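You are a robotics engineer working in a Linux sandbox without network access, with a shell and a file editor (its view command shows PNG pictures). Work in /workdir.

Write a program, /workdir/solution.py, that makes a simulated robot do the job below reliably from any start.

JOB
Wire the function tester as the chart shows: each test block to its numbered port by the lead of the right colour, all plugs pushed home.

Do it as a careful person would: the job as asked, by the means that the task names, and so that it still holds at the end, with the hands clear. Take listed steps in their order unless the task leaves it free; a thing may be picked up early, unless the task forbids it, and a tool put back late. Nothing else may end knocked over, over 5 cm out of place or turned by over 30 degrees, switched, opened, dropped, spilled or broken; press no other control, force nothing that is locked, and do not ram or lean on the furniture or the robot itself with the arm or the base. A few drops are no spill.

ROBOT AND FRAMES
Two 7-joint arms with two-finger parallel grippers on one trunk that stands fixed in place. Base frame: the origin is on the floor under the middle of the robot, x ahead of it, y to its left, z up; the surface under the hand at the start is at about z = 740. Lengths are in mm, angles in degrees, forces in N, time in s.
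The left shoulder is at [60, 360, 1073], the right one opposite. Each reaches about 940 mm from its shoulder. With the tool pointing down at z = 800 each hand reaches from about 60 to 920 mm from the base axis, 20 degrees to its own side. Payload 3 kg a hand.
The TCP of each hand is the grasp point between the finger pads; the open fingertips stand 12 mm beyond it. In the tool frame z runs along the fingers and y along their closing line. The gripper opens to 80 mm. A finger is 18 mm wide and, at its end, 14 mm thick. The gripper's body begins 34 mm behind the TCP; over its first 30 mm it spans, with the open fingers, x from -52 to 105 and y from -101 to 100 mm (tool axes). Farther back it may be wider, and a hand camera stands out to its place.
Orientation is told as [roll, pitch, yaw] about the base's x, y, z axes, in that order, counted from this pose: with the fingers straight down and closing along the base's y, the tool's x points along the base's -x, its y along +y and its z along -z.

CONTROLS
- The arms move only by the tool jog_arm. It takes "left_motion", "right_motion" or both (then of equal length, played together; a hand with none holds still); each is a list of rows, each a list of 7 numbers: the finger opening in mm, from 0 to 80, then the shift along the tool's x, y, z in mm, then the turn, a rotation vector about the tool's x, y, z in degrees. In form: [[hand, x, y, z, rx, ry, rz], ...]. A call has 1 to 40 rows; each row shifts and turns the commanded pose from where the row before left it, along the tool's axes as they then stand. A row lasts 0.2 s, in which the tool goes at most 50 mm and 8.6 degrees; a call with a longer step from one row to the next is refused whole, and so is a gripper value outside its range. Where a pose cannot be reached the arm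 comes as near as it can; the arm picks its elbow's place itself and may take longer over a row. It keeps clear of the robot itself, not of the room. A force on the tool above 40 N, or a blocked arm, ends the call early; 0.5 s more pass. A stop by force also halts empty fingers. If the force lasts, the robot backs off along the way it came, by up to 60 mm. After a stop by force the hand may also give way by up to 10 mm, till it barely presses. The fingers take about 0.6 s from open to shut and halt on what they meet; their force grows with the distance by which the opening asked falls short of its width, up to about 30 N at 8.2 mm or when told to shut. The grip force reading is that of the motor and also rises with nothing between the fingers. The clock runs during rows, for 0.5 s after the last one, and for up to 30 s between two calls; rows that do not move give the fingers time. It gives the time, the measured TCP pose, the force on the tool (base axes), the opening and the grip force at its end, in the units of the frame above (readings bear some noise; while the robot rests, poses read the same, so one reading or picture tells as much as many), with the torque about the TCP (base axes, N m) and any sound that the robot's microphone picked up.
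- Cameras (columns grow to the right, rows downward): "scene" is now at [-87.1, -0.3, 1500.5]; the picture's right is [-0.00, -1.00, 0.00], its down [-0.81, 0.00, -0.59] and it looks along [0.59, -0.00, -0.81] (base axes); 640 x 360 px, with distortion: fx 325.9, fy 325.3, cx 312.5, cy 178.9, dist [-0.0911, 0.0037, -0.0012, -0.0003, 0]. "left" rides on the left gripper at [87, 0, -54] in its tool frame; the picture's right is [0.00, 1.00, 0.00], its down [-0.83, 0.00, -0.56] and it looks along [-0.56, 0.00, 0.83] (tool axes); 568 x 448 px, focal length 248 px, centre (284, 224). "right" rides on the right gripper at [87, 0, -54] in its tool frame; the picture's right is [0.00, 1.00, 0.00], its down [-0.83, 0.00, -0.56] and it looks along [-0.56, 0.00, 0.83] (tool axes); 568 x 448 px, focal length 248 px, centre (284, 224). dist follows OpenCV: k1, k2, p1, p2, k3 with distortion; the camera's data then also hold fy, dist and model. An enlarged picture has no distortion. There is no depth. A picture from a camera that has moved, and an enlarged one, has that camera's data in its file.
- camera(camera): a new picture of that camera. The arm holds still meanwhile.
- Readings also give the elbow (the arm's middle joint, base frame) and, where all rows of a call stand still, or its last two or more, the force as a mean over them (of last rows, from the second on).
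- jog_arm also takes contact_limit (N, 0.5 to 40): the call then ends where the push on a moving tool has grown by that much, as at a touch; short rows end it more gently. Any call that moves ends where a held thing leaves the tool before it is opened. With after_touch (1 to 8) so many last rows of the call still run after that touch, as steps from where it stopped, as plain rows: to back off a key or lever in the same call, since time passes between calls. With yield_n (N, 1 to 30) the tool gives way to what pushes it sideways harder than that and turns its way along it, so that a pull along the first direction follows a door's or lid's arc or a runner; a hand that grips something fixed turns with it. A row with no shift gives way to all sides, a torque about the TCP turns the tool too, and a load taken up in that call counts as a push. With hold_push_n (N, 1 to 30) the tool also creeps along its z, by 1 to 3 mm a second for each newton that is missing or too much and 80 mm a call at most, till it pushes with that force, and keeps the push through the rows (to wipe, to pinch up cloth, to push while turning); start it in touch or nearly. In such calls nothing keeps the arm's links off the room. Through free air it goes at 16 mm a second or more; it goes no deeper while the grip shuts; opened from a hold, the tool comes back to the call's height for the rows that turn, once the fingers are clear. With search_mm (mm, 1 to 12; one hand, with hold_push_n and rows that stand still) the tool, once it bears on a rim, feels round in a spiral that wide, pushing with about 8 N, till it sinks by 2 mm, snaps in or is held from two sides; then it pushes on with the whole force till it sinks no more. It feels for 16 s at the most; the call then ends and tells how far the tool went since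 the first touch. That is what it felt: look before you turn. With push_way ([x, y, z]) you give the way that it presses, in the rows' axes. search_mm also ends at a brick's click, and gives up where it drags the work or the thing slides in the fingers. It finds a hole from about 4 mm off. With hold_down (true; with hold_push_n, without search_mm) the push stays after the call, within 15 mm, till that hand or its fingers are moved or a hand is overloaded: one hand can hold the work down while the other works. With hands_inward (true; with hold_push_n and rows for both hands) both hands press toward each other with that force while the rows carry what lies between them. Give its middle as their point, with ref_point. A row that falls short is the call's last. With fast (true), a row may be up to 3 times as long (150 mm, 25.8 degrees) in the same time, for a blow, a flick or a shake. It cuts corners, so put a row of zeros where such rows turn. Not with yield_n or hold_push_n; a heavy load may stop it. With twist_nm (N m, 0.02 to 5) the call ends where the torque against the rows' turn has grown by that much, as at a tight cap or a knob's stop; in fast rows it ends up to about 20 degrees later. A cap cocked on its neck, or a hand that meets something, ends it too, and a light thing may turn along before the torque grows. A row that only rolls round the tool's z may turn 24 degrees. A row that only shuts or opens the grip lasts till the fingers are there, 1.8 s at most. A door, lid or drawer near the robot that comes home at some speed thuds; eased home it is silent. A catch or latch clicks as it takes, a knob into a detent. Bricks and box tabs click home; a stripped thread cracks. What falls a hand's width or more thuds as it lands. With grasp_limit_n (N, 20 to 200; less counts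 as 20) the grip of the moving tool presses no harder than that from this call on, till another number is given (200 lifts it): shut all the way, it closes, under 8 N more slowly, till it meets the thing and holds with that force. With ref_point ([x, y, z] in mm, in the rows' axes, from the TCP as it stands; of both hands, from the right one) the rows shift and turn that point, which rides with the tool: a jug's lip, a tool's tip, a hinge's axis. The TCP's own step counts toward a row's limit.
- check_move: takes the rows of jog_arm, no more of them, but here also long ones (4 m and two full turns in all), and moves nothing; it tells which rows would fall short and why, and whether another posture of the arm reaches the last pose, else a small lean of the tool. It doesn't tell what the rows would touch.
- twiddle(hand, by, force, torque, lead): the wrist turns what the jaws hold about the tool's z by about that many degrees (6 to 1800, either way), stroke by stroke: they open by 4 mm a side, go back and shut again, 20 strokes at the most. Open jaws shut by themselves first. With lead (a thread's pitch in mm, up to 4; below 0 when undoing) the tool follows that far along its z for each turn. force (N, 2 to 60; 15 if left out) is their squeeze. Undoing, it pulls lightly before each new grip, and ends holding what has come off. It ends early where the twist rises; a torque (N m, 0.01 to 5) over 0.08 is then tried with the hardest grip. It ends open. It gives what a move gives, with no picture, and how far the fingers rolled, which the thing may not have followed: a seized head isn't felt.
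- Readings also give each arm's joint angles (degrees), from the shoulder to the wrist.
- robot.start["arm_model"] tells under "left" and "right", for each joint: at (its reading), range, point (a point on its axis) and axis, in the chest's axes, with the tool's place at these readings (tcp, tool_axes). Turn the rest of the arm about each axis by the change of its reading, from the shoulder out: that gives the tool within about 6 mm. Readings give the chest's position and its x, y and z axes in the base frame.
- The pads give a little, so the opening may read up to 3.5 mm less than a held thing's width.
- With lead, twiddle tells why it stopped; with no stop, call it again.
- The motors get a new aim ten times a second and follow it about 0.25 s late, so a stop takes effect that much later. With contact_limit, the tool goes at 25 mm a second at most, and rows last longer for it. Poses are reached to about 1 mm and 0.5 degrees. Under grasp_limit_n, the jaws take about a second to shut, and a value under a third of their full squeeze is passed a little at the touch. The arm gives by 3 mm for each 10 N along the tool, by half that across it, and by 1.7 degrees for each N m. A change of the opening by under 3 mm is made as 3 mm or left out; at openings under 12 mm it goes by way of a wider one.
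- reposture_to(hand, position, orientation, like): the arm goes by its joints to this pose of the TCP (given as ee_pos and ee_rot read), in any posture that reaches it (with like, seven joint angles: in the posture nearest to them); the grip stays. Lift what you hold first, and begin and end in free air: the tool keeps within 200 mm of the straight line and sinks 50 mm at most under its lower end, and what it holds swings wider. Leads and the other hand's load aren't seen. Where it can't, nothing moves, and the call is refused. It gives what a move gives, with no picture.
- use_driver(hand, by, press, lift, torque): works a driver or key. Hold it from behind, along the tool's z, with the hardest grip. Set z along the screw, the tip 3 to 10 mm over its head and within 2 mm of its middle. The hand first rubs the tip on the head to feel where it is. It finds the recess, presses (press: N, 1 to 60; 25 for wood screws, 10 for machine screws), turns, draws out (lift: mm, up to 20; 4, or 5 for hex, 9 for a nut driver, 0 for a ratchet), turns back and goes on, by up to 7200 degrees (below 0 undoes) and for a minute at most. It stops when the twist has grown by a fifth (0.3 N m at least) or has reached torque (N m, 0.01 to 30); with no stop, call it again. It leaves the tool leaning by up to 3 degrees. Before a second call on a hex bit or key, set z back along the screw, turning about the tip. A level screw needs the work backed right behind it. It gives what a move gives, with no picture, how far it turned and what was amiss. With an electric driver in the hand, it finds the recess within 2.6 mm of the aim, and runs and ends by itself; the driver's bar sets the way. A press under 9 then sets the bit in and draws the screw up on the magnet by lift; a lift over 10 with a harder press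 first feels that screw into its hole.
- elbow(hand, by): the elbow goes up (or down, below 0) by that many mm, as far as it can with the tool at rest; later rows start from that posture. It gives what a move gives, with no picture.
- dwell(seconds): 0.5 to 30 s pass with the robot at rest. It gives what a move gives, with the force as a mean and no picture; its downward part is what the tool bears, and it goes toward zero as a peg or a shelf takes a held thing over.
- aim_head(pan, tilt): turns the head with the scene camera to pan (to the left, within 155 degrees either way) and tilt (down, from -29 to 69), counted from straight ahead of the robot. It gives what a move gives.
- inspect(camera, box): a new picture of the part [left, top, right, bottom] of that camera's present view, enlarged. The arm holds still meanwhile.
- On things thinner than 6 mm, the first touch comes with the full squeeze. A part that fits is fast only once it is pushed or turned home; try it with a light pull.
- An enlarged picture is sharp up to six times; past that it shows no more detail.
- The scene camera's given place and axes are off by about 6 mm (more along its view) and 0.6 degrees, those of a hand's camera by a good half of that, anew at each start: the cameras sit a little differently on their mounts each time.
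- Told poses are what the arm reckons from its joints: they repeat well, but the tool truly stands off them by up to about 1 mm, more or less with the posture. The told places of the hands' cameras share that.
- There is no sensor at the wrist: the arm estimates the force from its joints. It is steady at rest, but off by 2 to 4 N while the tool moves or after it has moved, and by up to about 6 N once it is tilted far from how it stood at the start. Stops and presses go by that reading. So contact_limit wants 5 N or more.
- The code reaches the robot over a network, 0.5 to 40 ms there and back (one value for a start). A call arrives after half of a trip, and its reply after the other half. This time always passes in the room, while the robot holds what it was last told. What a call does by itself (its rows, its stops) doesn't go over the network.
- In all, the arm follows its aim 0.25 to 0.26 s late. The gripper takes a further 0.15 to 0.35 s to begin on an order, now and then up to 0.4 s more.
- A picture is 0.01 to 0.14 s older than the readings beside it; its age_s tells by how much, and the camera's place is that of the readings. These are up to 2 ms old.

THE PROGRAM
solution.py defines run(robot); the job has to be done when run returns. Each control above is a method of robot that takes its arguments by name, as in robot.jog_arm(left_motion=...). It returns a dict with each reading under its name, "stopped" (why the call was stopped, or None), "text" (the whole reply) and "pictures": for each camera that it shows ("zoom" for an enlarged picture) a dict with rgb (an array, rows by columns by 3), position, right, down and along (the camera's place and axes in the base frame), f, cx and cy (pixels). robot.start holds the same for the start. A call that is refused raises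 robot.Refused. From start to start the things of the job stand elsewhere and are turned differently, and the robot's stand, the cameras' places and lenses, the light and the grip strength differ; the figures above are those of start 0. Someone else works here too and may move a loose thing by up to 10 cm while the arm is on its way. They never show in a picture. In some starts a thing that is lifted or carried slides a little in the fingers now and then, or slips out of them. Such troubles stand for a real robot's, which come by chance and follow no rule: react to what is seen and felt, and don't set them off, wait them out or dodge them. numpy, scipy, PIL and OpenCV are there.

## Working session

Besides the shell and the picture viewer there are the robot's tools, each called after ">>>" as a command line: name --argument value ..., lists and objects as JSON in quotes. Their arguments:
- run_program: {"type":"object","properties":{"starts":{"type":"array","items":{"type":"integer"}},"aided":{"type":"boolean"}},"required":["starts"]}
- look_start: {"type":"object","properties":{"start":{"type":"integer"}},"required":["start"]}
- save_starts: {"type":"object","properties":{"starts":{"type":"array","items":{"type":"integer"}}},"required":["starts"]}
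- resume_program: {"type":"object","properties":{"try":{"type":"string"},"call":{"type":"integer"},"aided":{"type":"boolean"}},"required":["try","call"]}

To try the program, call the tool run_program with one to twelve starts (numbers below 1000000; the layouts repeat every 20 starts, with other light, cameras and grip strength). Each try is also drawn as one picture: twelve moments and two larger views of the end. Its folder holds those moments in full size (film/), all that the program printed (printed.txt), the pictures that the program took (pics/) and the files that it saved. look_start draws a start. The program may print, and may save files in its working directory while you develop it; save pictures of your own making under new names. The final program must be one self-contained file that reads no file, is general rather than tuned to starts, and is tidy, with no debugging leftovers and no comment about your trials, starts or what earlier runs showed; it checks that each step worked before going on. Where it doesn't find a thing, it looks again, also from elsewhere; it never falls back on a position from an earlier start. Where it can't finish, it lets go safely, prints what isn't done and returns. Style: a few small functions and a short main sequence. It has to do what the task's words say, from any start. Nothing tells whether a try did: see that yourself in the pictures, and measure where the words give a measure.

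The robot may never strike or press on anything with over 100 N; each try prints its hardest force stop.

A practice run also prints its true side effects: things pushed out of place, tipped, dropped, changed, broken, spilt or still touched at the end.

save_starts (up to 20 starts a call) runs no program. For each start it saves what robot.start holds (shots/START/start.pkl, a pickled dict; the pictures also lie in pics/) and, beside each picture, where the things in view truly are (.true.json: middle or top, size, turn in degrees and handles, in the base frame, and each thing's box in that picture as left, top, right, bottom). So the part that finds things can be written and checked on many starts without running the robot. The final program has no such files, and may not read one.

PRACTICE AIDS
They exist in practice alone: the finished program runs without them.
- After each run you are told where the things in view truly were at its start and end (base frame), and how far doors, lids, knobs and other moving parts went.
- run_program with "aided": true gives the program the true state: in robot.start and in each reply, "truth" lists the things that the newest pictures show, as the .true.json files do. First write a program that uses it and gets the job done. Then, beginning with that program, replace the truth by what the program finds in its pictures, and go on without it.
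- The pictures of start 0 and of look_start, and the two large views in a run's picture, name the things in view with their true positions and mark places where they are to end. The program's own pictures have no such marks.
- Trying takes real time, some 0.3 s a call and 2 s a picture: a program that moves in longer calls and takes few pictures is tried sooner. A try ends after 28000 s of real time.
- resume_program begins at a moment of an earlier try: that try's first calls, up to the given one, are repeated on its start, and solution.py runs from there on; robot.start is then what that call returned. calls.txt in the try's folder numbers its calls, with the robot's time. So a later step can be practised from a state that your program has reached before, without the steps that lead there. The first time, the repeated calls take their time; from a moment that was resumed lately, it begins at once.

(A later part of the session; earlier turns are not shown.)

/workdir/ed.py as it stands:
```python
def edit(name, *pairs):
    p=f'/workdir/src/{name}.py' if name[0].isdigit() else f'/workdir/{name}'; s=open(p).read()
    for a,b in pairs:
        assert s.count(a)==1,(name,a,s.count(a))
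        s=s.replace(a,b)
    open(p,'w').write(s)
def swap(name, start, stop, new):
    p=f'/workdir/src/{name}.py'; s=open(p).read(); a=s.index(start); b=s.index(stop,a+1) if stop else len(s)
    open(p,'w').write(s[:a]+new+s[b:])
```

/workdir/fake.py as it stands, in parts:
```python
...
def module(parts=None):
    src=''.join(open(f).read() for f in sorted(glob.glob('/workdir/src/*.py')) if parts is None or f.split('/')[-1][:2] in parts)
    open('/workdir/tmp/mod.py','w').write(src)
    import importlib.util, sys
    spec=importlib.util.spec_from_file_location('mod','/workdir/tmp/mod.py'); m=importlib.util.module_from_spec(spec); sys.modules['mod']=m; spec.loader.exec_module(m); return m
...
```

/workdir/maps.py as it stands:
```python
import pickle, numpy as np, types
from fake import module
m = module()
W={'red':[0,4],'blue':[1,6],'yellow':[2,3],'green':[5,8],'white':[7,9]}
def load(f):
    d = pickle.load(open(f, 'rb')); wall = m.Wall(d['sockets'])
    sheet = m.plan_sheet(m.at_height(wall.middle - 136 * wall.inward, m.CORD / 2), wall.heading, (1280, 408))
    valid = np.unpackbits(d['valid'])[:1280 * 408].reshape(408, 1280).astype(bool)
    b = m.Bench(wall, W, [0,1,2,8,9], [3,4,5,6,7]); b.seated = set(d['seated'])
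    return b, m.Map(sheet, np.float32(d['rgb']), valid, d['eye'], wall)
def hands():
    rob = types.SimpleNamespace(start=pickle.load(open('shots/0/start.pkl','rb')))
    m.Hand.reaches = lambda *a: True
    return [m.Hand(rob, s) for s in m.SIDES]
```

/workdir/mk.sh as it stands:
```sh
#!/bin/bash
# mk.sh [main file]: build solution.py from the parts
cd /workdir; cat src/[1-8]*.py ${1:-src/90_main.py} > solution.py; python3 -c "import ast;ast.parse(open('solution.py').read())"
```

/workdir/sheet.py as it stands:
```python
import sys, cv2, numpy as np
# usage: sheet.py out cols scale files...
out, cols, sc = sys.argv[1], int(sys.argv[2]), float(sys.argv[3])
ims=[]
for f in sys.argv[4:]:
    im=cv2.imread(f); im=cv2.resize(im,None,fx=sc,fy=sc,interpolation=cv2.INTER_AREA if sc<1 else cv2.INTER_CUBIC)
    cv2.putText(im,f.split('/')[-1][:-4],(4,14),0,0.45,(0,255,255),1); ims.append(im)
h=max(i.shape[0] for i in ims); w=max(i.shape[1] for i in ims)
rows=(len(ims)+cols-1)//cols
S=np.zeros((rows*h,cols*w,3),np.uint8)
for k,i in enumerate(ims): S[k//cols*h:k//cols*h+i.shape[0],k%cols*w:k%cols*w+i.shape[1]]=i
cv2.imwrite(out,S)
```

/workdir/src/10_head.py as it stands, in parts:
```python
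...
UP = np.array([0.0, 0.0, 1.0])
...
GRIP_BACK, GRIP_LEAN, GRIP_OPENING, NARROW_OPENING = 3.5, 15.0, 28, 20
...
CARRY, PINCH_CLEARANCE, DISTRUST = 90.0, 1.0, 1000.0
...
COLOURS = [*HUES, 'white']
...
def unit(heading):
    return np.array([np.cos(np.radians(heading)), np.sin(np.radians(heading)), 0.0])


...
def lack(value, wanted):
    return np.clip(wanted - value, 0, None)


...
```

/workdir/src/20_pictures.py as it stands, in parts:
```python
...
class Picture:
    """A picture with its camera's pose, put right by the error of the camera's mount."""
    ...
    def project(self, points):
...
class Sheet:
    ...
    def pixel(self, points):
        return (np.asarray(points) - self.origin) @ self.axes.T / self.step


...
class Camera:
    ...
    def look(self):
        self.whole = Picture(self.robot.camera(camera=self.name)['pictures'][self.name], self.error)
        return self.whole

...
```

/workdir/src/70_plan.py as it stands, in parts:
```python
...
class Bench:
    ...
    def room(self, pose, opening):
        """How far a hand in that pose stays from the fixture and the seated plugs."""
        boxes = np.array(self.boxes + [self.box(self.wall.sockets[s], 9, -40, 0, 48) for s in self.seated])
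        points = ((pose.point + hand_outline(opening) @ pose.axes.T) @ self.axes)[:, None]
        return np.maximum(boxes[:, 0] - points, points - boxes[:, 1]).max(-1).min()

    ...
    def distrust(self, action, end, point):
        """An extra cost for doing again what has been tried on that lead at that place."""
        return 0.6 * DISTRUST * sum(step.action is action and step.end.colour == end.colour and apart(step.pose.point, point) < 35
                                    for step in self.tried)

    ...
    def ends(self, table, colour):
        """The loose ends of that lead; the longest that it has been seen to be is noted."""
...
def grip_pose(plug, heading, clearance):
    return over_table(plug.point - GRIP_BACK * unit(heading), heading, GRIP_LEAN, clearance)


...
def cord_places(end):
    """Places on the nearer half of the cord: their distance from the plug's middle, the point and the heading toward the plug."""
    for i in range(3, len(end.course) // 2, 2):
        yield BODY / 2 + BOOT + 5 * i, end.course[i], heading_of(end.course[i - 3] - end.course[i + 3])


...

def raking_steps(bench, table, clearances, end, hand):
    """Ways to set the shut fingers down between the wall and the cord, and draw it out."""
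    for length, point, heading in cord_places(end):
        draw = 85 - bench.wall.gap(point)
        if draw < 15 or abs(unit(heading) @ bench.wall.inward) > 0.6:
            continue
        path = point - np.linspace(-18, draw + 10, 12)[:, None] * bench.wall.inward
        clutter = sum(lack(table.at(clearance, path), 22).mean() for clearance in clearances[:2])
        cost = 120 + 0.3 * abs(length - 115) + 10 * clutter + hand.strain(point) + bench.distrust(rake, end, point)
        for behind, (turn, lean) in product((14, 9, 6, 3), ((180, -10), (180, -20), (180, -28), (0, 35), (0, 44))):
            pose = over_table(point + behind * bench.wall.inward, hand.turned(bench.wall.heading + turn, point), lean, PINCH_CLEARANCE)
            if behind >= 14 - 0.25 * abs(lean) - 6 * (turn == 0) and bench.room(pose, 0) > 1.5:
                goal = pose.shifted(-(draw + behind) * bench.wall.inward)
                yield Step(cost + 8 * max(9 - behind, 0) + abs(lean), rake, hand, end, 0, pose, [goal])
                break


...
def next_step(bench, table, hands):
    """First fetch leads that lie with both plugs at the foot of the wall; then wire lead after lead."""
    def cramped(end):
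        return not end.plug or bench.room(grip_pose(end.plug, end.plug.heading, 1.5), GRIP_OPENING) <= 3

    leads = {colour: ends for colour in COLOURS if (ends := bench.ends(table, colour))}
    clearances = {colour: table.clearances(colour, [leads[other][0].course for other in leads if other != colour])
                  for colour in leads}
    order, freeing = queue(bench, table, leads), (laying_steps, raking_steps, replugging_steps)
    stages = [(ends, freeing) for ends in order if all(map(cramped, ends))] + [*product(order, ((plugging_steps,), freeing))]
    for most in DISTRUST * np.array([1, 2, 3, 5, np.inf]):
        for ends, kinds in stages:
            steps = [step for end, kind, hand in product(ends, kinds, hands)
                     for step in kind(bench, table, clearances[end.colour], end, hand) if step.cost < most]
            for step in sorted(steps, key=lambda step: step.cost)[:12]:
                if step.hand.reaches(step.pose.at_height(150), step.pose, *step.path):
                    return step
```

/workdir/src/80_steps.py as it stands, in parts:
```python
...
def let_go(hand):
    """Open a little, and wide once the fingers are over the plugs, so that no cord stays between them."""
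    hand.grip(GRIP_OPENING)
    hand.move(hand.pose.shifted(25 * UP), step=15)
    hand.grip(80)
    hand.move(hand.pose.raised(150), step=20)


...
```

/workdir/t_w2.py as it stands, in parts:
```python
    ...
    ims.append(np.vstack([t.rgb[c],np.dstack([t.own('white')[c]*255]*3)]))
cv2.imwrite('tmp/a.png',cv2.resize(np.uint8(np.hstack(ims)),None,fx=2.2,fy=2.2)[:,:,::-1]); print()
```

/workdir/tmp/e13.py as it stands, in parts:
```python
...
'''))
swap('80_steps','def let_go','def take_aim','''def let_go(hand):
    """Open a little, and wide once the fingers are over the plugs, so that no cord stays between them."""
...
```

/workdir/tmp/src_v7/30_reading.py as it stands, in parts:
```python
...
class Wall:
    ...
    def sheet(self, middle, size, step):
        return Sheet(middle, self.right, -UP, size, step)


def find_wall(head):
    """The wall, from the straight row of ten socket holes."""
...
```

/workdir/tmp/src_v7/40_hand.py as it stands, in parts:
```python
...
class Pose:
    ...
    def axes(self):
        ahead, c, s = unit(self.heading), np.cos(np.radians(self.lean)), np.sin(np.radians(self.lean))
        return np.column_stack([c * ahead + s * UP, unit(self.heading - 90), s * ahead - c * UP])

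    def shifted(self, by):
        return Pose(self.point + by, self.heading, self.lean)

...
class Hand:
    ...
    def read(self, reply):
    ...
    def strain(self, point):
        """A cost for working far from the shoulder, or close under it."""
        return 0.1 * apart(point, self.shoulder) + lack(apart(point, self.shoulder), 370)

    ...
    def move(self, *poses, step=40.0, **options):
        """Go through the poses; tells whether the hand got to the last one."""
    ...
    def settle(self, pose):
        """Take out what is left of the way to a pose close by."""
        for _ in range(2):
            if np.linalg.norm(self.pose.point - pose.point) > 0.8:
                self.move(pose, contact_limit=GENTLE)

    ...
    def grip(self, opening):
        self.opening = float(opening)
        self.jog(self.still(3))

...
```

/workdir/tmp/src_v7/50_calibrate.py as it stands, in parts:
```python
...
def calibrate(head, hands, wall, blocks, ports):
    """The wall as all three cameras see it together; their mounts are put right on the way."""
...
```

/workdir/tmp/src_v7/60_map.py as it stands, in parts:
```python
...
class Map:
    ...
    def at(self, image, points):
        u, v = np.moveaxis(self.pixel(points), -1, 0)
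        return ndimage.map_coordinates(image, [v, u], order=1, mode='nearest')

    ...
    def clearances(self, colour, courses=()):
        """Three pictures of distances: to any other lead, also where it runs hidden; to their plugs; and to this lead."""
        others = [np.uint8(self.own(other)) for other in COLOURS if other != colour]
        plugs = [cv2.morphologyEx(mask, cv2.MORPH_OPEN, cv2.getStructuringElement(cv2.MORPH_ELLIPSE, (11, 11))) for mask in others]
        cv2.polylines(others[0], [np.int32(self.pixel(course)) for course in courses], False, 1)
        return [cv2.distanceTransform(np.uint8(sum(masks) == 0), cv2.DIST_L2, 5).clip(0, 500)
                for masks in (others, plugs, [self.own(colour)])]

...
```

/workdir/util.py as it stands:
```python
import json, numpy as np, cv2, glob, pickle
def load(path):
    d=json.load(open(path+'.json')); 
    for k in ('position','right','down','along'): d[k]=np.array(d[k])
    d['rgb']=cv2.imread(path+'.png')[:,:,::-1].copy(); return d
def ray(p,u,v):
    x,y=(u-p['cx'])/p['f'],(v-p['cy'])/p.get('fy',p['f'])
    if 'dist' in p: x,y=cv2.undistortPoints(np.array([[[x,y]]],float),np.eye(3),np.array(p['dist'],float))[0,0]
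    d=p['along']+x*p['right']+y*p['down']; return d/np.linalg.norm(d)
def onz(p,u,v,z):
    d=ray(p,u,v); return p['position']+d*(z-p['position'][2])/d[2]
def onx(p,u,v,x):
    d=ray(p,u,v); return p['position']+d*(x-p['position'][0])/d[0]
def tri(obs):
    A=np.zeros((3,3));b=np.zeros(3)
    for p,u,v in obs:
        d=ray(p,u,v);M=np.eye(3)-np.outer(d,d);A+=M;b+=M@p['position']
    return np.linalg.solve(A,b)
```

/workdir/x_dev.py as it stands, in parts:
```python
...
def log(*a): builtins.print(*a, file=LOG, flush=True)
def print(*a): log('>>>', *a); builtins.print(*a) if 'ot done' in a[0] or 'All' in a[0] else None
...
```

View /workdir/runs/026_start720/m11.jpg

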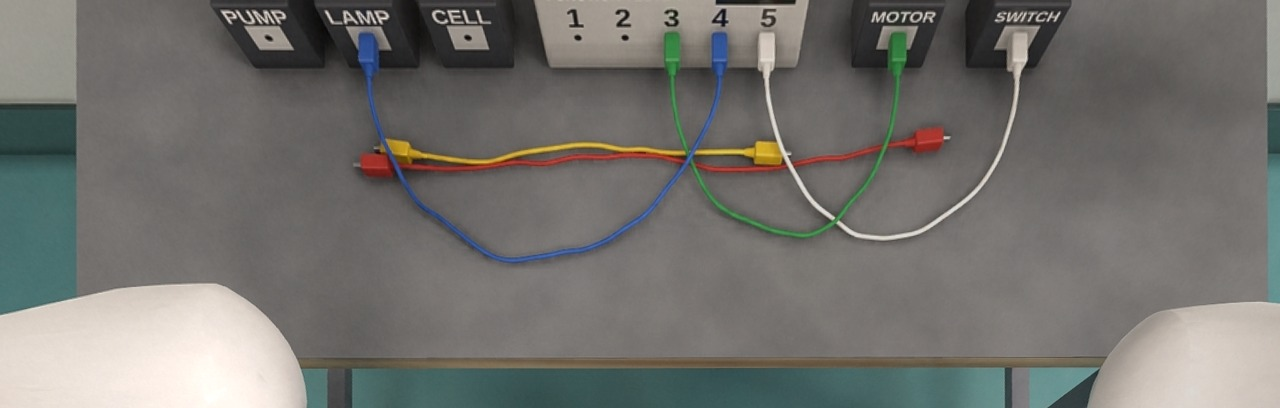

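View /workdir/runs/026_start720/m05.jpg

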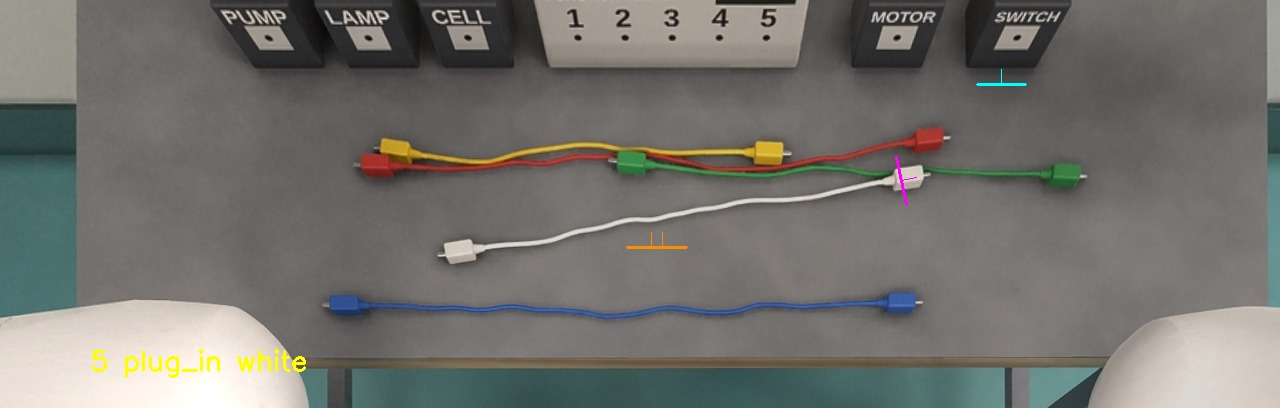

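```bash
cd /workdir; cat t_dbg.py; grep -l "Looking again" runs/0*/log.txt; python3 - <<'E'
import glob,re,numpy as np
for b in ('023','025','026'):
    dev=[];med=[]
    for f in glob.glob(f'/workdir/runs/{b}_*/log.txt'):
        g={}
        for l in open(f):
            if l.startswith('GAP'):
                w=l.split(); g.setdefault(w[3],[]).append(float(w[4])-float(w[5][1:-1]) if len(w)>5 else np.nan)
        for v in g.values(): dev+=list(np.array(v)-np.nanmedian(v)); med.append(np.nanmedian(v))
    print(b,np.nanpercentile(dev,[0,2,10,90,98,100]).round(2),np.nanpercentile(med,[0,10,50,90,100]).round(2))
E
```

```text
import sys
from maps import *
np.set_printoptions(precision=0,suppress=True,linewidth=200)
b,t=load(sys.argv[1]); H=hands(); print(b.seated)
for c in m.COLOURS:
    for e in b.ends(t,c):
        cl=t.clearances(c,[x[0].course for o in m.COLOURS if o!=c and (x:=b.ends(t,o))]); print(c,e.plug and (e.plug.point,round(e.plug.heading),round(b.wall.gap(e.plug.point))),len(e.course)*5)
        for k in (m.plugging_steps,m.laying_steps,m.raking_steps,m.replugging_steps):
            for h in H:
                for s in list(k(b,t,cl,e,h))[:2]: print('   ',s.action.__name__,h.side,round(s.cost),s.opening,s.pose.point,round(s.pose.heading),s.socket,*[p.point for p in s.path[1:]])
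runs/018_start207/log.txt
runs/019_start303/log.txt
runs/026_start736/log.txt
023 [-1.15 -0.8  -0.5   0.6   0.88  1.2 ] [-3.38 -2.26 -0.88 -0.01  0.78]
025 [-1.08 -0.9  -0.53  0.47  0.87  1.25] [-2.35 -1.95 -0.76 -0.03  0.5 ]
026 [-1.   -0.89 -0.56  0.45  0.79  0.95] [-4.38 -3.01 -1.05 -0.25  1.55]
```

```bash
cd /workdir; ./mk.sh; cat maps.py; nproc; cat > t_skip.py <<'E'
import sys,glob,re
from maps import *
from multiprocessing import Pool
def one(f):
    d,n=f.rsplit('/m',1); n=int(n[:-4]); log=open(d+'/log.txt').read()
    s=re.search(rf'\nSTEP {n} (\w+) (\w+)',log)
    b,t=load(f); out=[]
    for c in m.COLOURS:
        es=b.ends(t,c)
        if es and all(not e.plug or b.room(m.grip_pose(e.plug,e.plug.heading,1.5),28)<=3 for e in es): out.append(c)
    if out and (not s or s[2] not in out): return f"{d[5:]} {n} cramped {out} did {s and s.groups()}"
fs=[f for b in sys.argv[1:] for f in sorted(glob.glob(f'runs/{b}_*/m*.pkl'))]
with Pool() as p:
    for r in p.map(one,fs):
        if r: print(r)
print(len(fs))
E
time python3 t_skip.py 021 022 023 025 026
```

```text
import pickle, numpy as np, types
from fake import module
m = module()
W={'red':[0,4],'blue':[1,6],'yellow':[2,3],'green':[5,8],'white':[7,9]}
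def load(f):
    d = pickle.load(open(f, 'rb')); wall = m.Wall(d['sockets'])
    sheet = m.plan_sheet(m.at_height(wall.middle - 136 * wall.inward, m.CORD / 2), wall.heading, (1280, 408))
    valid = np.unpackbits(d['valid'])[:1280 * 408].reshape(408, 1280).astype(bool)
    b = m.Bench(wall, W, [0,1,2,8,9], [3,4,5,6,7]); b.seated = set(d['seated'])
    return b, m.Map(sheet, np.float32(d['rgb']), valid, d['eye'], wall)
def hands():
    rob = types.SimpleNamespace(start=pickle.load(open('shots/0/start.pkl','rb')))
    m.Hand.reaches = lambda *a: True
    return [m.Hand(rob, s) for s in m.SIDES]
2
021_start400 2 cramped ['yellow'] did ('lay_out', 'green')
021_start400 3 cramped ['yellow'] did ('lay_out', 'green')
021_start400 4 cramped ['yellow'] did ('lay_out', 'red')
021_start402 1 cramped ['yellow'] did ('lay_out', 'red')
021_start404 11 cramped ['yellow'] did ('lay_out', 'white')
021_start404 37 cramped ['red'] did None
021_start404 38 cramped ['red'] did None
021_start404 39 cramped ['red'] did None
021_start404 40 cramped ['red'] did None
021_start405 1 cramped ['yellow'] did ('lay_out', 'red')
021_start405 2 cramped ['yellow'] did ('lay_out', 'white')
021_start405 13 cramped ['white'] did ('lay_out', 'green')
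021_start405 14 cramped ['white'] did ('plug_in', 'green')
021_start405 15 cramped ['white'] did ('plug_in', 'red')
021_start405 17 cramped ['white'] did ('plug_in', 'red')
021_start407 1 cramped ['yellow'] did ('lay_out', 'red')
021_start411 1 cramped ['yellow'] did ('lay_out', 'blue')
021_start411 2 cramped ['yellow'] did ('lay_out', 'white')
021_start412 1 cramped ['yellow'] did ('lay_out', 'green')
021_start415 7 cramped ['yellow'] did ('plug_in', 'red')
021_start415 8 cramped ['yellow'] did ('plug_in', 'red')
021_start415 9 cramped ['yellow'] did ('plug_in', 'blue')
021_start415 10 cramped ['yellow'] did ('lay_out', 'blue')
021_start415 11 cramped ['yellow'] did ('plug_in', 'blue')
021_start415 12 cramped ['yellow'] did ('plug_in', 'white')
021_start415 13 cramped ['yellow'] did ('plug_in', 'white')
021_start415 14 cramped ['yellow'] did ('plug_in', 'green')
021_start415 15 cramped ['yellow'] did ('plug_in', 'green')
021_start415 16 cramped ['yellow'] did None
021_start415 17 cramped ['yellow'] did None
021_start415 18 cramped ['yellow'] did None
021_start415 19 cramped ['yellow'] did None
021_start416 5 cramped ['yellow'] did ('lay_out', 'white')
021_start416 6 cramped ['yellow'] did ('lay_out', 'white')
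021_start419 2 cramped ['yellow'] did ('lay_out', 'red')
021_start419 3 cramped ['yellow'] did ('lay_out', 'red')
025_start711 3 cramped ['yellow'] did ('plug_in', 'white')
026_start720 5 cramped ['red', 'yellow'] did ('plug_in', 'white')
026_start720 6 cramped ['red', 'yellow'] did ('plug_in', 'white')
026_start720 7 cramped ['red', 'yellow'] did ('plug_in', 'green')
026_start720 8 cramped ['red', 'yellow'] did ('plug_in', 'green')
026_start720 9 cramped ['red', 'yellow'] did ('plug_in', 'blue')
026_start720 10 cramped ['red', 'yellow'] did ('plug_in', 'blue')
026_start720 11 cramped ['red', 'yellow'] did None
026_start720 12 cramped ['red', 'yellow'] did None
026_start720 13 cramped ['red', 'yellow'] did None
026_start720 14 cramped ['red', 'yellow'] did None
026_start729 6 cramped ['yellow'] did ('plug_in', 'white')
026_start732 4 cramped ['yellow'] did ('plug_in', 'red')
026_start739 9 cramped ['yellow'] did ('plug_in', 'red')
884
real	3m9.392s
user	5m55.745s
sys	0m6.980s
```

```bash
cd /workdir; python3 - <<'E'
from ed import *
edit('70_plan',('''def raking_steps(bench, table, clearances, end, hand):
    """Ways to set the shut fingers down between the wall and the cord, and draw it out."""
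    for length, point, heading in cord_places(end):
        draw = 85 - bench.wall.gap(point)
        if draw < 15 or abs(unit(heading) @ bench.wall.inward) > 0.6:
            continue
        path = point - np.linspace(-18, draw + 10, 12)[:, None] * bench.wall.inward
        clutter = sum(lack(table.at(clearance, path), 22).mean() for clearance in clearances[:2])
        cost = 120 + 0.3 * abs(length - 115) + 10 * clutter + hand.strain(point) + bench.distrust(rake, end, point)
''','''def cramped(bench, end):
    """Whether the end's plug is hidden, or too near the wall for a hand."""
    return not end.plug or bench.room(grip_pose(end.plug, end.plug.heading, 1.5), GRIP_OPENING) <= 3


def raking_steps(bench, table, clearances, end, hand):
    """Ways to set the shut fingers down between the wall and the cord, and draw it out.

    A cord that lies some way out already is drawn farther only where nothing else helps.
    """
    reluctance = DISTRUST * (0.5 if cramped(bench, end) else 1)
    for length, point, heading in cord_places(end):
        gap = bench.wall.gap(point)
        draw, cost = (85 - gap, 120) if gap < 70 else (55, reluctance)
        path = point - np.linspace(-18, draw + 10, 12)[:, None] * bench.wall.inward
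        if abs(unit(heading) @ bench.wall.inward) > 0.6 or table.at(table.inside, path).min() < 30:
            continue
        clutter = sum(lack(table.at(clearance, path), 22).mean() for clearance in clearances[:2])
        cost += 0.3 * abs(length - 115) + 10 * clutter + hand.strain(point) + bench.distrust(rake, end, point)
'''),('''    def cramped(end):
        return not end.plug or bench.room(grip_pose(end.plug, end.plug.heading, 1.5), GRIP_OPENING) <= 3

''',''),("if all(map(cramped, ends))]","if all(cramped(bench, end) for end in ends)]"))
edit('80_steps',('''    hand.move(hand.pose.shifted(25 * UP), step=15)
    hand.grip(80)
''','''    above = hand.pose.shifted(25 * UP)
    hand.move(above, step=15)
    hand.settle(above)
    hand.grip(80)
'''))
E
./mk.sh; cat > t_nx.py <<'E'
import sys,cv2
from maps import *
ims=[]
for f in sys.argv[1:]:
    r,n=f.split('/'); b,t=load(f'runs/{r[:3]}_start{r[4:]}/m{int(n):02d}.pkl'); s=m.next_step(b,t,hands()); im=np.uint8(t.rgb).copy()
    P=lambda p: tuple(int(v) for v in t.sheet.pixel(p))
    if s:
        for pose,c in ((s.pose,(255,0,255)),(s.path[-1],(0,255,255))):
            w=(s.opening/2+14)*pose.axes[:,1]; cv2.line(im,P(pose.point-w),P(pose.point+w),c,3)
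    txt=f"{f} "+(f"{s.action.__name__} {s.end.colour} {s.hand.side} {s.cost:.0f} h{s.pose.heading:.0f} l{s.pose.lean}" if s else 'none'); print(txt)
    cv2.putText(im,txt,(150,340),0,1,(255,255,0),2); ims.append(im[:360,100:1180])
if len(ims)%2: ims.append(ims[0]*0)
cv2.imwrite('tmp/a.png',cv2.resize(np.vstack([np.hstack(ims[i:i+2]) for i in range(0,len(ims),2)]),None,fx=.7,fy=.7,interpolation=cv2.INTER_AREA)[:,:,::-1])
E
python3 t_nx.py 026_720/5 026_720/11 025_711/3 026_729/6 026_732/4 026_739/9 021_415/16 021_404/37
```

```text
026_720/5 rake yellow left 622 h180 l-10
026_720/11 rake yellow left 621 h180 l-10
025_711/3 rake yellow left 646 h180 l-10
026_729/6 rake yellow right 594 h-180 l-10
026_732/4 rake yellow left 667 h180 l-10
026_739/9 lay_out yellow left 109 h39 l9
021_415/16 plug_anew yellow left 409 h0 l15.0
021_404/37 plug_anew red left 407 h-0 l15.0
```

View /workdir/tmp/a.png

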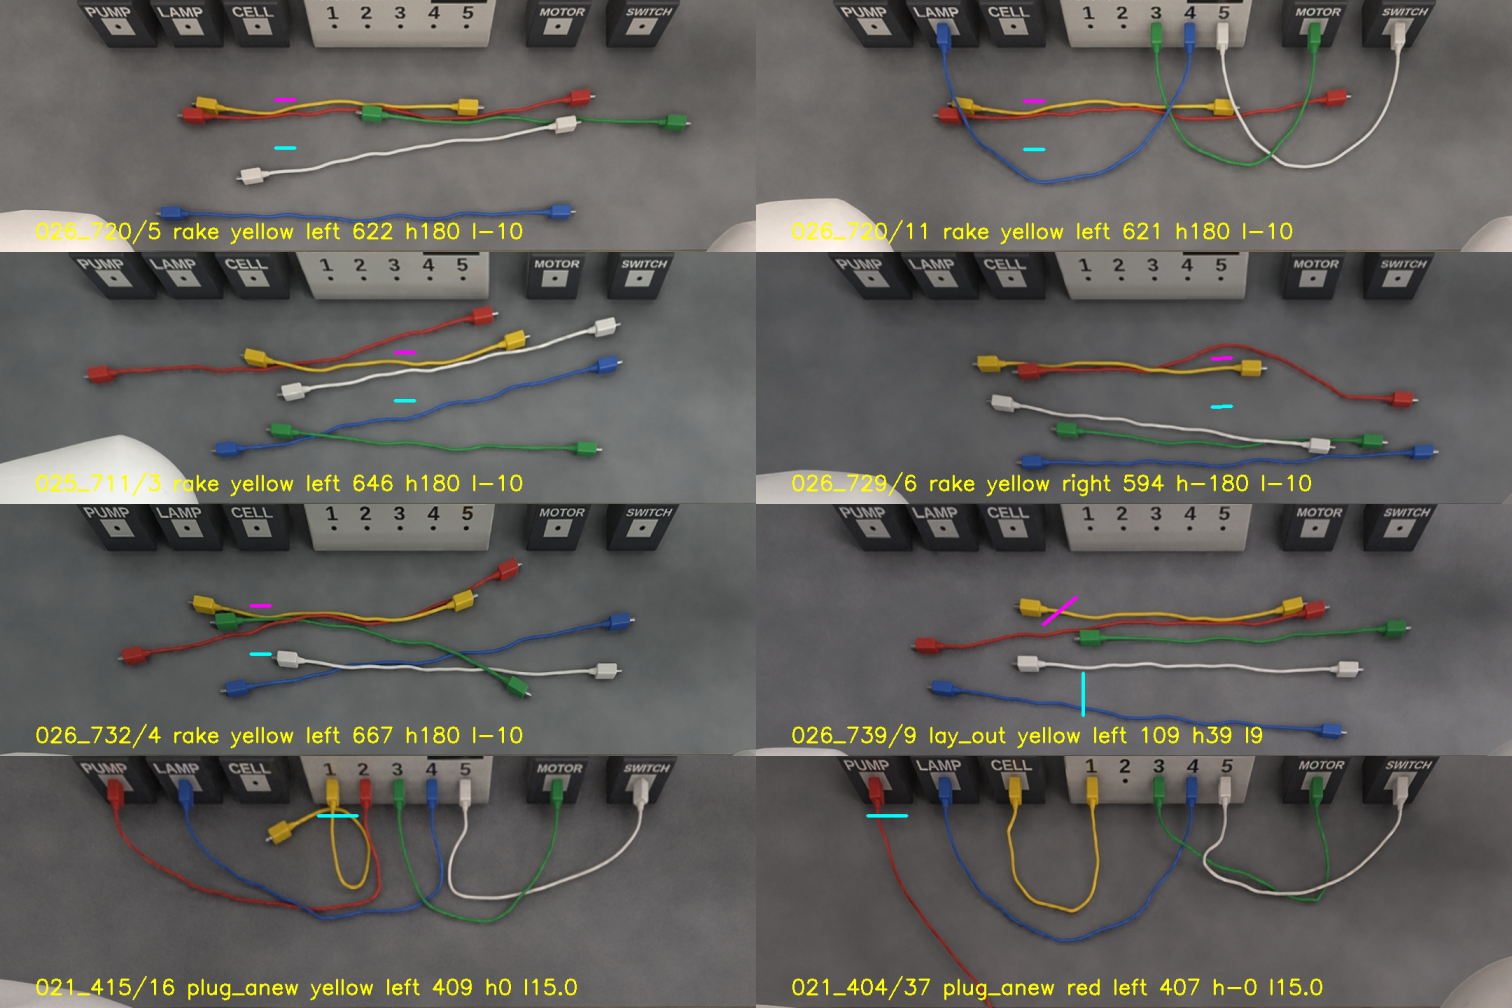

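```bash
cd /workdir; python3 - <<'E'
from ed import *
edit('70_plan',('''def cramped(bench, end):
    """Whether the end's plug is hidden, or too near the wall for a hand."""
    return not end.plug or bench.room(grip_pose(end.plug, end.plug.heading, 1.5), GRIP_OPENING) <= 3


''',''),('''    reluctance = DISTRUST * (0.5 if cramped(bench, end) else 1)
''',''),("else (55, reluctance)","else (55, DISTRUST)"),
('''    leads = {colour: ends for colour in COLOURS if''','''    def cramped(end):
        return not end.plug or bench.room(grip_pose(end.plug, end.plug.heading, 1.5), GRIP_OPENING) <= 3

    leads = {colour: ends for colour in COLOURS if'''),("if all(cramped(bench, end) for end in ends)]","if all(map(cramped, ends))]"))
E
./mk.sh; python3 t_nx.py 026_720/5 026_720/11; cat x_pre.py | head -40; tail -32 runs/026_start720/calls.txt | cut -c1-120; grep -n -B3 -A3 "Looking again" runs/026_start736/log.txt | cut -c1-200
```

```text
026_720/5 plug_in white right 83 h-79 l15.0
026_720/11 rake yellow left 1121 h180 l-10

import pickle, time
np.set_printoptions(precision=1, suppress=True, linewidth=200)
LOG = open('log.txt', 'w')
def log(*a): print(*a, file=LOG, flush=True)
def save(name, rgb): cv2.imwrite(name + '.png', np.uint8(rgb[:, :, ::-1]))
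def setup(robot):
    hands = [Hand(robot, s) for s in SIDES]
    for h in hands: h.park()
    robot.aim_head(pan=0, tilt=47)
    head = Camera(robot, 'scene'); head.look()
    wall = find_wall(head)
    wall = calibrate(head, hands, wall, [0, 1, 2, 8, 9], [3, 4, 5, 6, 7])
    return hands, head, wall
def tip(lean): return 12 * np.cos(np.radians(lean)) + 9 * abs(np.sin(np.radians(lean)))
def st(h, what): log(what, h.pose.point - [0, 0, TABLE], round(h.pose.heading, 1), round(h.pose.lean, 1), 'w', h.width, 'F', h.force, h.reply['stopped'], h.joints)
288 566.2 s jog_arm
289 567.8 s jog_arm
290 568.7 s jog_arm
291 570.6 s jog_arm
292 572.0 s jog_arm
293 576.2 s jog_arm
294 578.0 s jog_arm
295 579.8 s reposture_to
296 580.9 s aim_head
297 580.9 s camera
298 581.0 s inspect
299 581.0 s inspect
300 581.1 s inspect
301 581.4 s camera
302 590.6 s aim_head
303 590.6 s camera
304 590.7 s inspect
305 590.7 s inspect
306 590.8 s inspect
307 591.1 s camera
308 599.9 s aim_head
309 600.0 s camera
310 600.0 s inspect
311 600.1 s inspect
312 600.1 s inspect
313 600.4 s camera
314 609.0 s aim_head
315 609.0 s camera
316 609.1 s inspect
317 609.1 s inspect
318 609.2 s inspect
319 609.5 s camera
16-   40s r 12  [466.7 -45.  119.1] 0 20 w 80.0 F [ 1.7 -0.4  1.2] [  5  16  29 138 -63  21 -89]  
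17-   45s r 18  [ 402.  -410.9  275.5] -133 5 w 80.0 F [-0.1  0.5  0. ] [-19 -31  13 156   3  56 -57]  
18-   46s r 6  [ 378.5 -540.1  319.3] -180 0 w 80.0 F [0.5 0.1 0.5] [-37 -32   7 151   4  60 -33]  
19:>>> Looking again: the hands do not see the sockets.
20-   54s l 10  [555.1 253.8 137.1] 180 0 w 80.0 F [ 0.3  0.4 -0.4] [-10  12  21 136  -8  32  18]  
21-   55s l 4  [555.1 106.3 135.8] 180 0 w 80.0 F [-0.6 -0.6 -1.1] [  1  20  25 126 -15  36  37]  
22-   57s l 4  [555.3 -43.1 136. ] 180 0 w 80.0 F [ 1.9 -0.1 -3.3] [ 16  32  24 106 -18  45  50]  
--
33-   84s r 12  [465.3 -41.4 118.9] 0 20 w 80.0 F [ 1.4 -1.   0.1] [  5  16  29 138 -63  21 -88]  
34-   88s r 18  [ 401.6 -409.8  275.8] -133 5 w 80.0 F [ 0.  -0.6 -0.3] [-19 -31  13 156   3  56 -56]  
35-   90s r 6  [ 379.6 -540.4  319.7] -180 0 w 80.0 F [-0.7 -1.3  0.1] [-37 -31   7 151   4  60 -32]  
36:>>> Looking again: the hands do not see the sockets.
37-   97s l 10  [540.5 253.6 136.7] 180 0 w 80.0 F [-1.3  0.2  0.6] [ 14   9  -1 139   0  31  12]  
38-   98s l 4  [541.4 109.5 135.9] 180 0 w 80.0 F [-1.4  0.  -1.5] [ 23  16   3 128  -1  34  28]  
39-   100s l 4  [542.1 -35.3 136. ] 180 0 w 80.0 F [ 0.6 -0.7  0.1] [ 33  27   5 111  -4  41  42]  
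```

```bash
cd /workdir; cat t_cal.py | head -60; cat fake.py | head -60; head -62 runs/026_start736/calls.txt | awk '{printf "%s:%s ",$1,$4}'; echo; for d in runs/02[356]_*; do echo -n "$(grep -m3 ' l ' $d/log.txt | sed -n 2p | sed 's/.*\[ *\([0-9.]*\) .*\] 180.*/\1/' | cut -c1-5) "; done
```

```text
import sys, glob, numpy as np, types, time
from fake import module
from util import load
m=module(['10','20','30','40','50']); np.set_printoptions(precision=1,suppress=True,linewidth=200)
class Replay:
    def __init__(s,d): s.f=[f[:-4] for f in sorted(glob.glob(d+'/pics/*.png')) if '/000_' not in f]
    def nxt(s,k):
        f=[x for x in s.f if x.endswith(k)][0]; s.f.remove(f); return {'pictures':{k:load(f)}}
    def camera(s,camera): return s.nxt(camera)
    def inspect(s,camera,box): return s.nxt('zoom')
for d in sys.argv[1:]:
    r=Replay(d); head=m.Camera(r,'scene'); head.look(); wall=m.find_wall(head)
    hands=[types.SimpleNamespace(camera=m.Camera(r,s)) for s in m.SIDES]
    m.socket_pictures=lambda h,*a:[(h.camera,h.camera.look().data) for _ in range(6)]
    oa=m.adjust
    def adj(wall,cameras,seen):
        w=oa(wall,cameras,seen)
        res=np.array([np.linalg.norm(m.Picture(d,c.error).project(w.sockets[s])-p) for c,d,s,p in seen]); print(len(seen),np.sort(res)[[len(res)//2,-5,-4,-3,-2,-1]]); return w
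    m.adjust=adj; t=time.time()
    w=m.calibrate(head,hands,wall,0,0); m.adjust=oa
    print(d,round(time.time()-t,1),round(w.heading,2),w.sockets.T,head.error,[h.camera.error for h in hands],sep='\n')
import glob, numpy as np, cv2, types
from util import load
def module(parts=None):
    src=''.join(open(f).read() for f in sorted(glob.glob('/workdir/src/*.py')) if parts is None or f.split('/')[-1][:2] in parts)
    open('/workdir/tmp/mod.py','w').write(src)
    import importlib.util, sys
    spec=importlib.util.spec_from_file_location('mod','/workdir/tmp/mod.py'); m=importlib.util.module_from_spec(spec); sys.modules['mod']=m; spec.loader.exec_module(m); return m
class Fake:
    def __init__(s,n):
        s.full=load(f'/workdir/surv/{n}/005_scene'); s.tiles=[load(f[:-4]) for f in sorted(glob.glob(f'/workdir/surv/{n}/*zoom.png'))]
    def camera(s,camera): return {'pictures':{'scene':s.full}}
    def inspect(s,camera,box):
        F=s.full; c=np.array([[[box[0],box[1]],[box[2],box[3]],[box[0],box[3]],[box[2],box[1]]]],float)
        K=np.array([[F['f'],0,F['cx']],[0,F['fy'],F['cy']],[0,0,1]]); n=cv2.undistortPoints(c,K,np.array(F['dist'],float))[:,0]
        lo,hi=n.min(0),n.max(0); f=min(640/(hi[0]-lo[0]),360/(hi[1]-lo[1])); d={k:F[k] for k in('position','right','down','along')}; d.update(f=f,cx=-lo[0]*f,cy=-lo[1]*f)
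        u,v=np.meshgrid(np.arange(640)+.5,np.arange(360)+.5); x,y=(u-d['cx'])/f,(v-d['cy'])/f
        out=np.zeros((360,640,3),np.uint8)
        for t in s.tiles:
            mu,mv=(x*t['f']+t['cx']-.5).astype('f'),(y*t['f']+t['cy']-.5).astype('f'); h,w=t['rgb'].shape[:2]
            ok=(mu>0)&(mu<w-1)&(mv>0)&(mv<h-1); out[ok]=cv2.remap(t['rgb'],mu,mv,cv2.INTER_CUBIC)[ok]
        d['rgb']=out; return {'pictures':{'zoom':d}}
1:jog_arm 2:jog_arm 3:aim_head 4:camera 5:inspect 6:inspect 7:inspect 8:inspect 9:inspect 10:inspect 11:inspect 12:inspect 13:jog_arm 14:camera 15:jog_arm 16:camera 17:jog_arm 18:camera 19:jog_arm 20:camera 21:jog_arm 22:camera 23:jog_arm 24:camera 25:jog_arm 26:jog_arm 27:jog_arm 28:camera 29:jog_arm 30:camera 31:jog_arm 32:camera 33:jog_arm 34:camera 35:jog_arm 36:camera 37:jog_arm 38:camera 39:jog_arm 40:jog_arm 41:reposture_to 42:aim_head 43:camera 44:inspect 45:inspect 46:inspect 47:inspect 48:inspect 49:inspect 50:inspect 51:inspect 52:jog_arm 53:camera 54:jog_arm 55:camera 56:jog_arm 57:camera 58:jog_arm 59:camera 60:jog_arm 61:camera 62:jog_arm 
493.1 481.9 491. 522.6 636.1 578.5 493.9 485.3 548.6 478.8 548. 533.2 486.8 497.2 629.4 571.8 534.1 489.7 543.2 477. 550.6 593.4 637.6 548.1 487.4 481.9 478.8 488.4 517.1 577. 476.3 492.8 529.1 483.8 555. 545.7 
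```

```bash
cd /workdir; cat > t_cal.py <<'E'
import sys, glob, numpy as np, types, time
from fake import module
from util import load
m=module(['10','20','30','40','50']); np.set_printoptions(precision=1,suppress=True,linewidth=200)
class Replay:
    def __init__(s,d): s.f=[f[:-4] for f in sorted(glob.glob(d+'/pics/*.png')) if '/000_' not in f]
    def nxt(s,k):
        f=[x for x in s.f if x.endswith(k)][0]; s.f.remove(f); return {'pictures':{k:load(f)}}
    def camera(s,camera): return s.nxt(camera)
    def inspect(s,camera,box): return s.nxt('zoom')
def run(d, shift=0, verbose=True):
    r=Replay(d); head=m.Camera(r,'scene'); head.look(); wall=m.find_wall(head); w0=wall.middle.copy(),wall.heading
    hands=[types.SimpleNamespace(camera=m.Camera(r,s)) for s in m.SIDES]
    m.socket_pictures=lambda h,*a:[(h.camera,h.camera.look().data) for _ in range(6)]
    oa=m.adjust; out=[]
    def adj(wall,cameras,seen):
        w=oa(wall,cameras,seen)
        res=np.array([np.linalg.norm(m.Picture(d,c.error).project(w.sockets[s])-p) for c,d,s,p in seen]); out.append(f'{len(seen)} x={w.middle[0]:.1f} bad={(res>3).sum()}'); return w
    m.adjust=adj; t=time.time()
    try: w=m.calibrate(head,hands,wall,0,0); res=f'{w.middle} {w.heading:.2f} head {head.error}'
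    except m.Failed as e: res=str(e)
    m.adjust=oa
    return f'{d[5:]} {w0[0]} {w0[1]:.1f} | '+' | '.join(out)+' | '+res
if __name__=='__main__':
    from multiprocessing import Pool
    with Pool(2) as p:
        for r in p.map(run,sys.argv[1:]): print(r)
E
time python3 t_cal.py runs/026_start736 runs/018_start207 runs/019_start303 runs/026_start739 runs/023_start605 runs/025_start714 runs/025_start709; P=runs/026_start736/pics; python3 sheet.py tmp/a.png 3 0.8 $(ls $P/*_left.png | sed -n 2,4p) $(ls $P/*_right.png | sed -n 2,4p)
```

```text
026_start736 [590.5 -11.4 780. ] 0.1 | 21 x=583.2 bad=8 | 18 x=586.0 bad=4 | 15 x=588.9 bad=1 | the hands do not see the sockets
018_start207 [640.7 -53.2 780. ] -0.4 | 22 x=639.0 bad=7 | 23 x=637.8 bad=6 | 18 x=637.9 bad=1 | the hands do not see the sockets
019_start303 [533.6  43.9 780. ] -0.4 | 24 x=527.6 bad=3 | 29 x=521.8 bad=0 | 40 x=521.6 bad=0 | the hands do not see the sockets
026_start739 [575.4  44.3 780. ] -0.7 | 36 x=571.4 bad=0 | 61 x=573.4 bad=0 | 70 x=573.7 bad=0 | [573.7  51.6 780.3] -0.06 head [-4.2  0.3  6.2 -0.  -0.2 -0.5]
023_start605 [664.7  44.  780. ] -0.9 | 36 x=672.3 bad=0 | 79 x=672.7 bad=0 | 79 x=672.7 bad=0 | [672.7  52.2 779.4] -0.02 head [-1.8 -1.8  9.9  0.2 -0.3 -0.6]
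025_start714 [629.5 108.4 780. ] 0.4 | 34 x=618.6 bad=1 | 59 x=621.2 bad=0 | 69 x=621.3 bad=0 | [621.3 103.2 780.4] 0.12 head [ 4.7  1.2 13.9 -0.3 -0.1  0.2]
025_start709 [526.5 104.  780. ] 0.9 | 35 x=520.0 bad=0 | 67 x=521.5 bad=0 | 72 x=521.6 bad=0 | [521.6 103.6 779.7] 0.04 head [ 4.8  0.8 -9.8 -0.2 -0.1  0.6]
real	0m12.113s
user	0m16.430s
sys	0m0.308s
```

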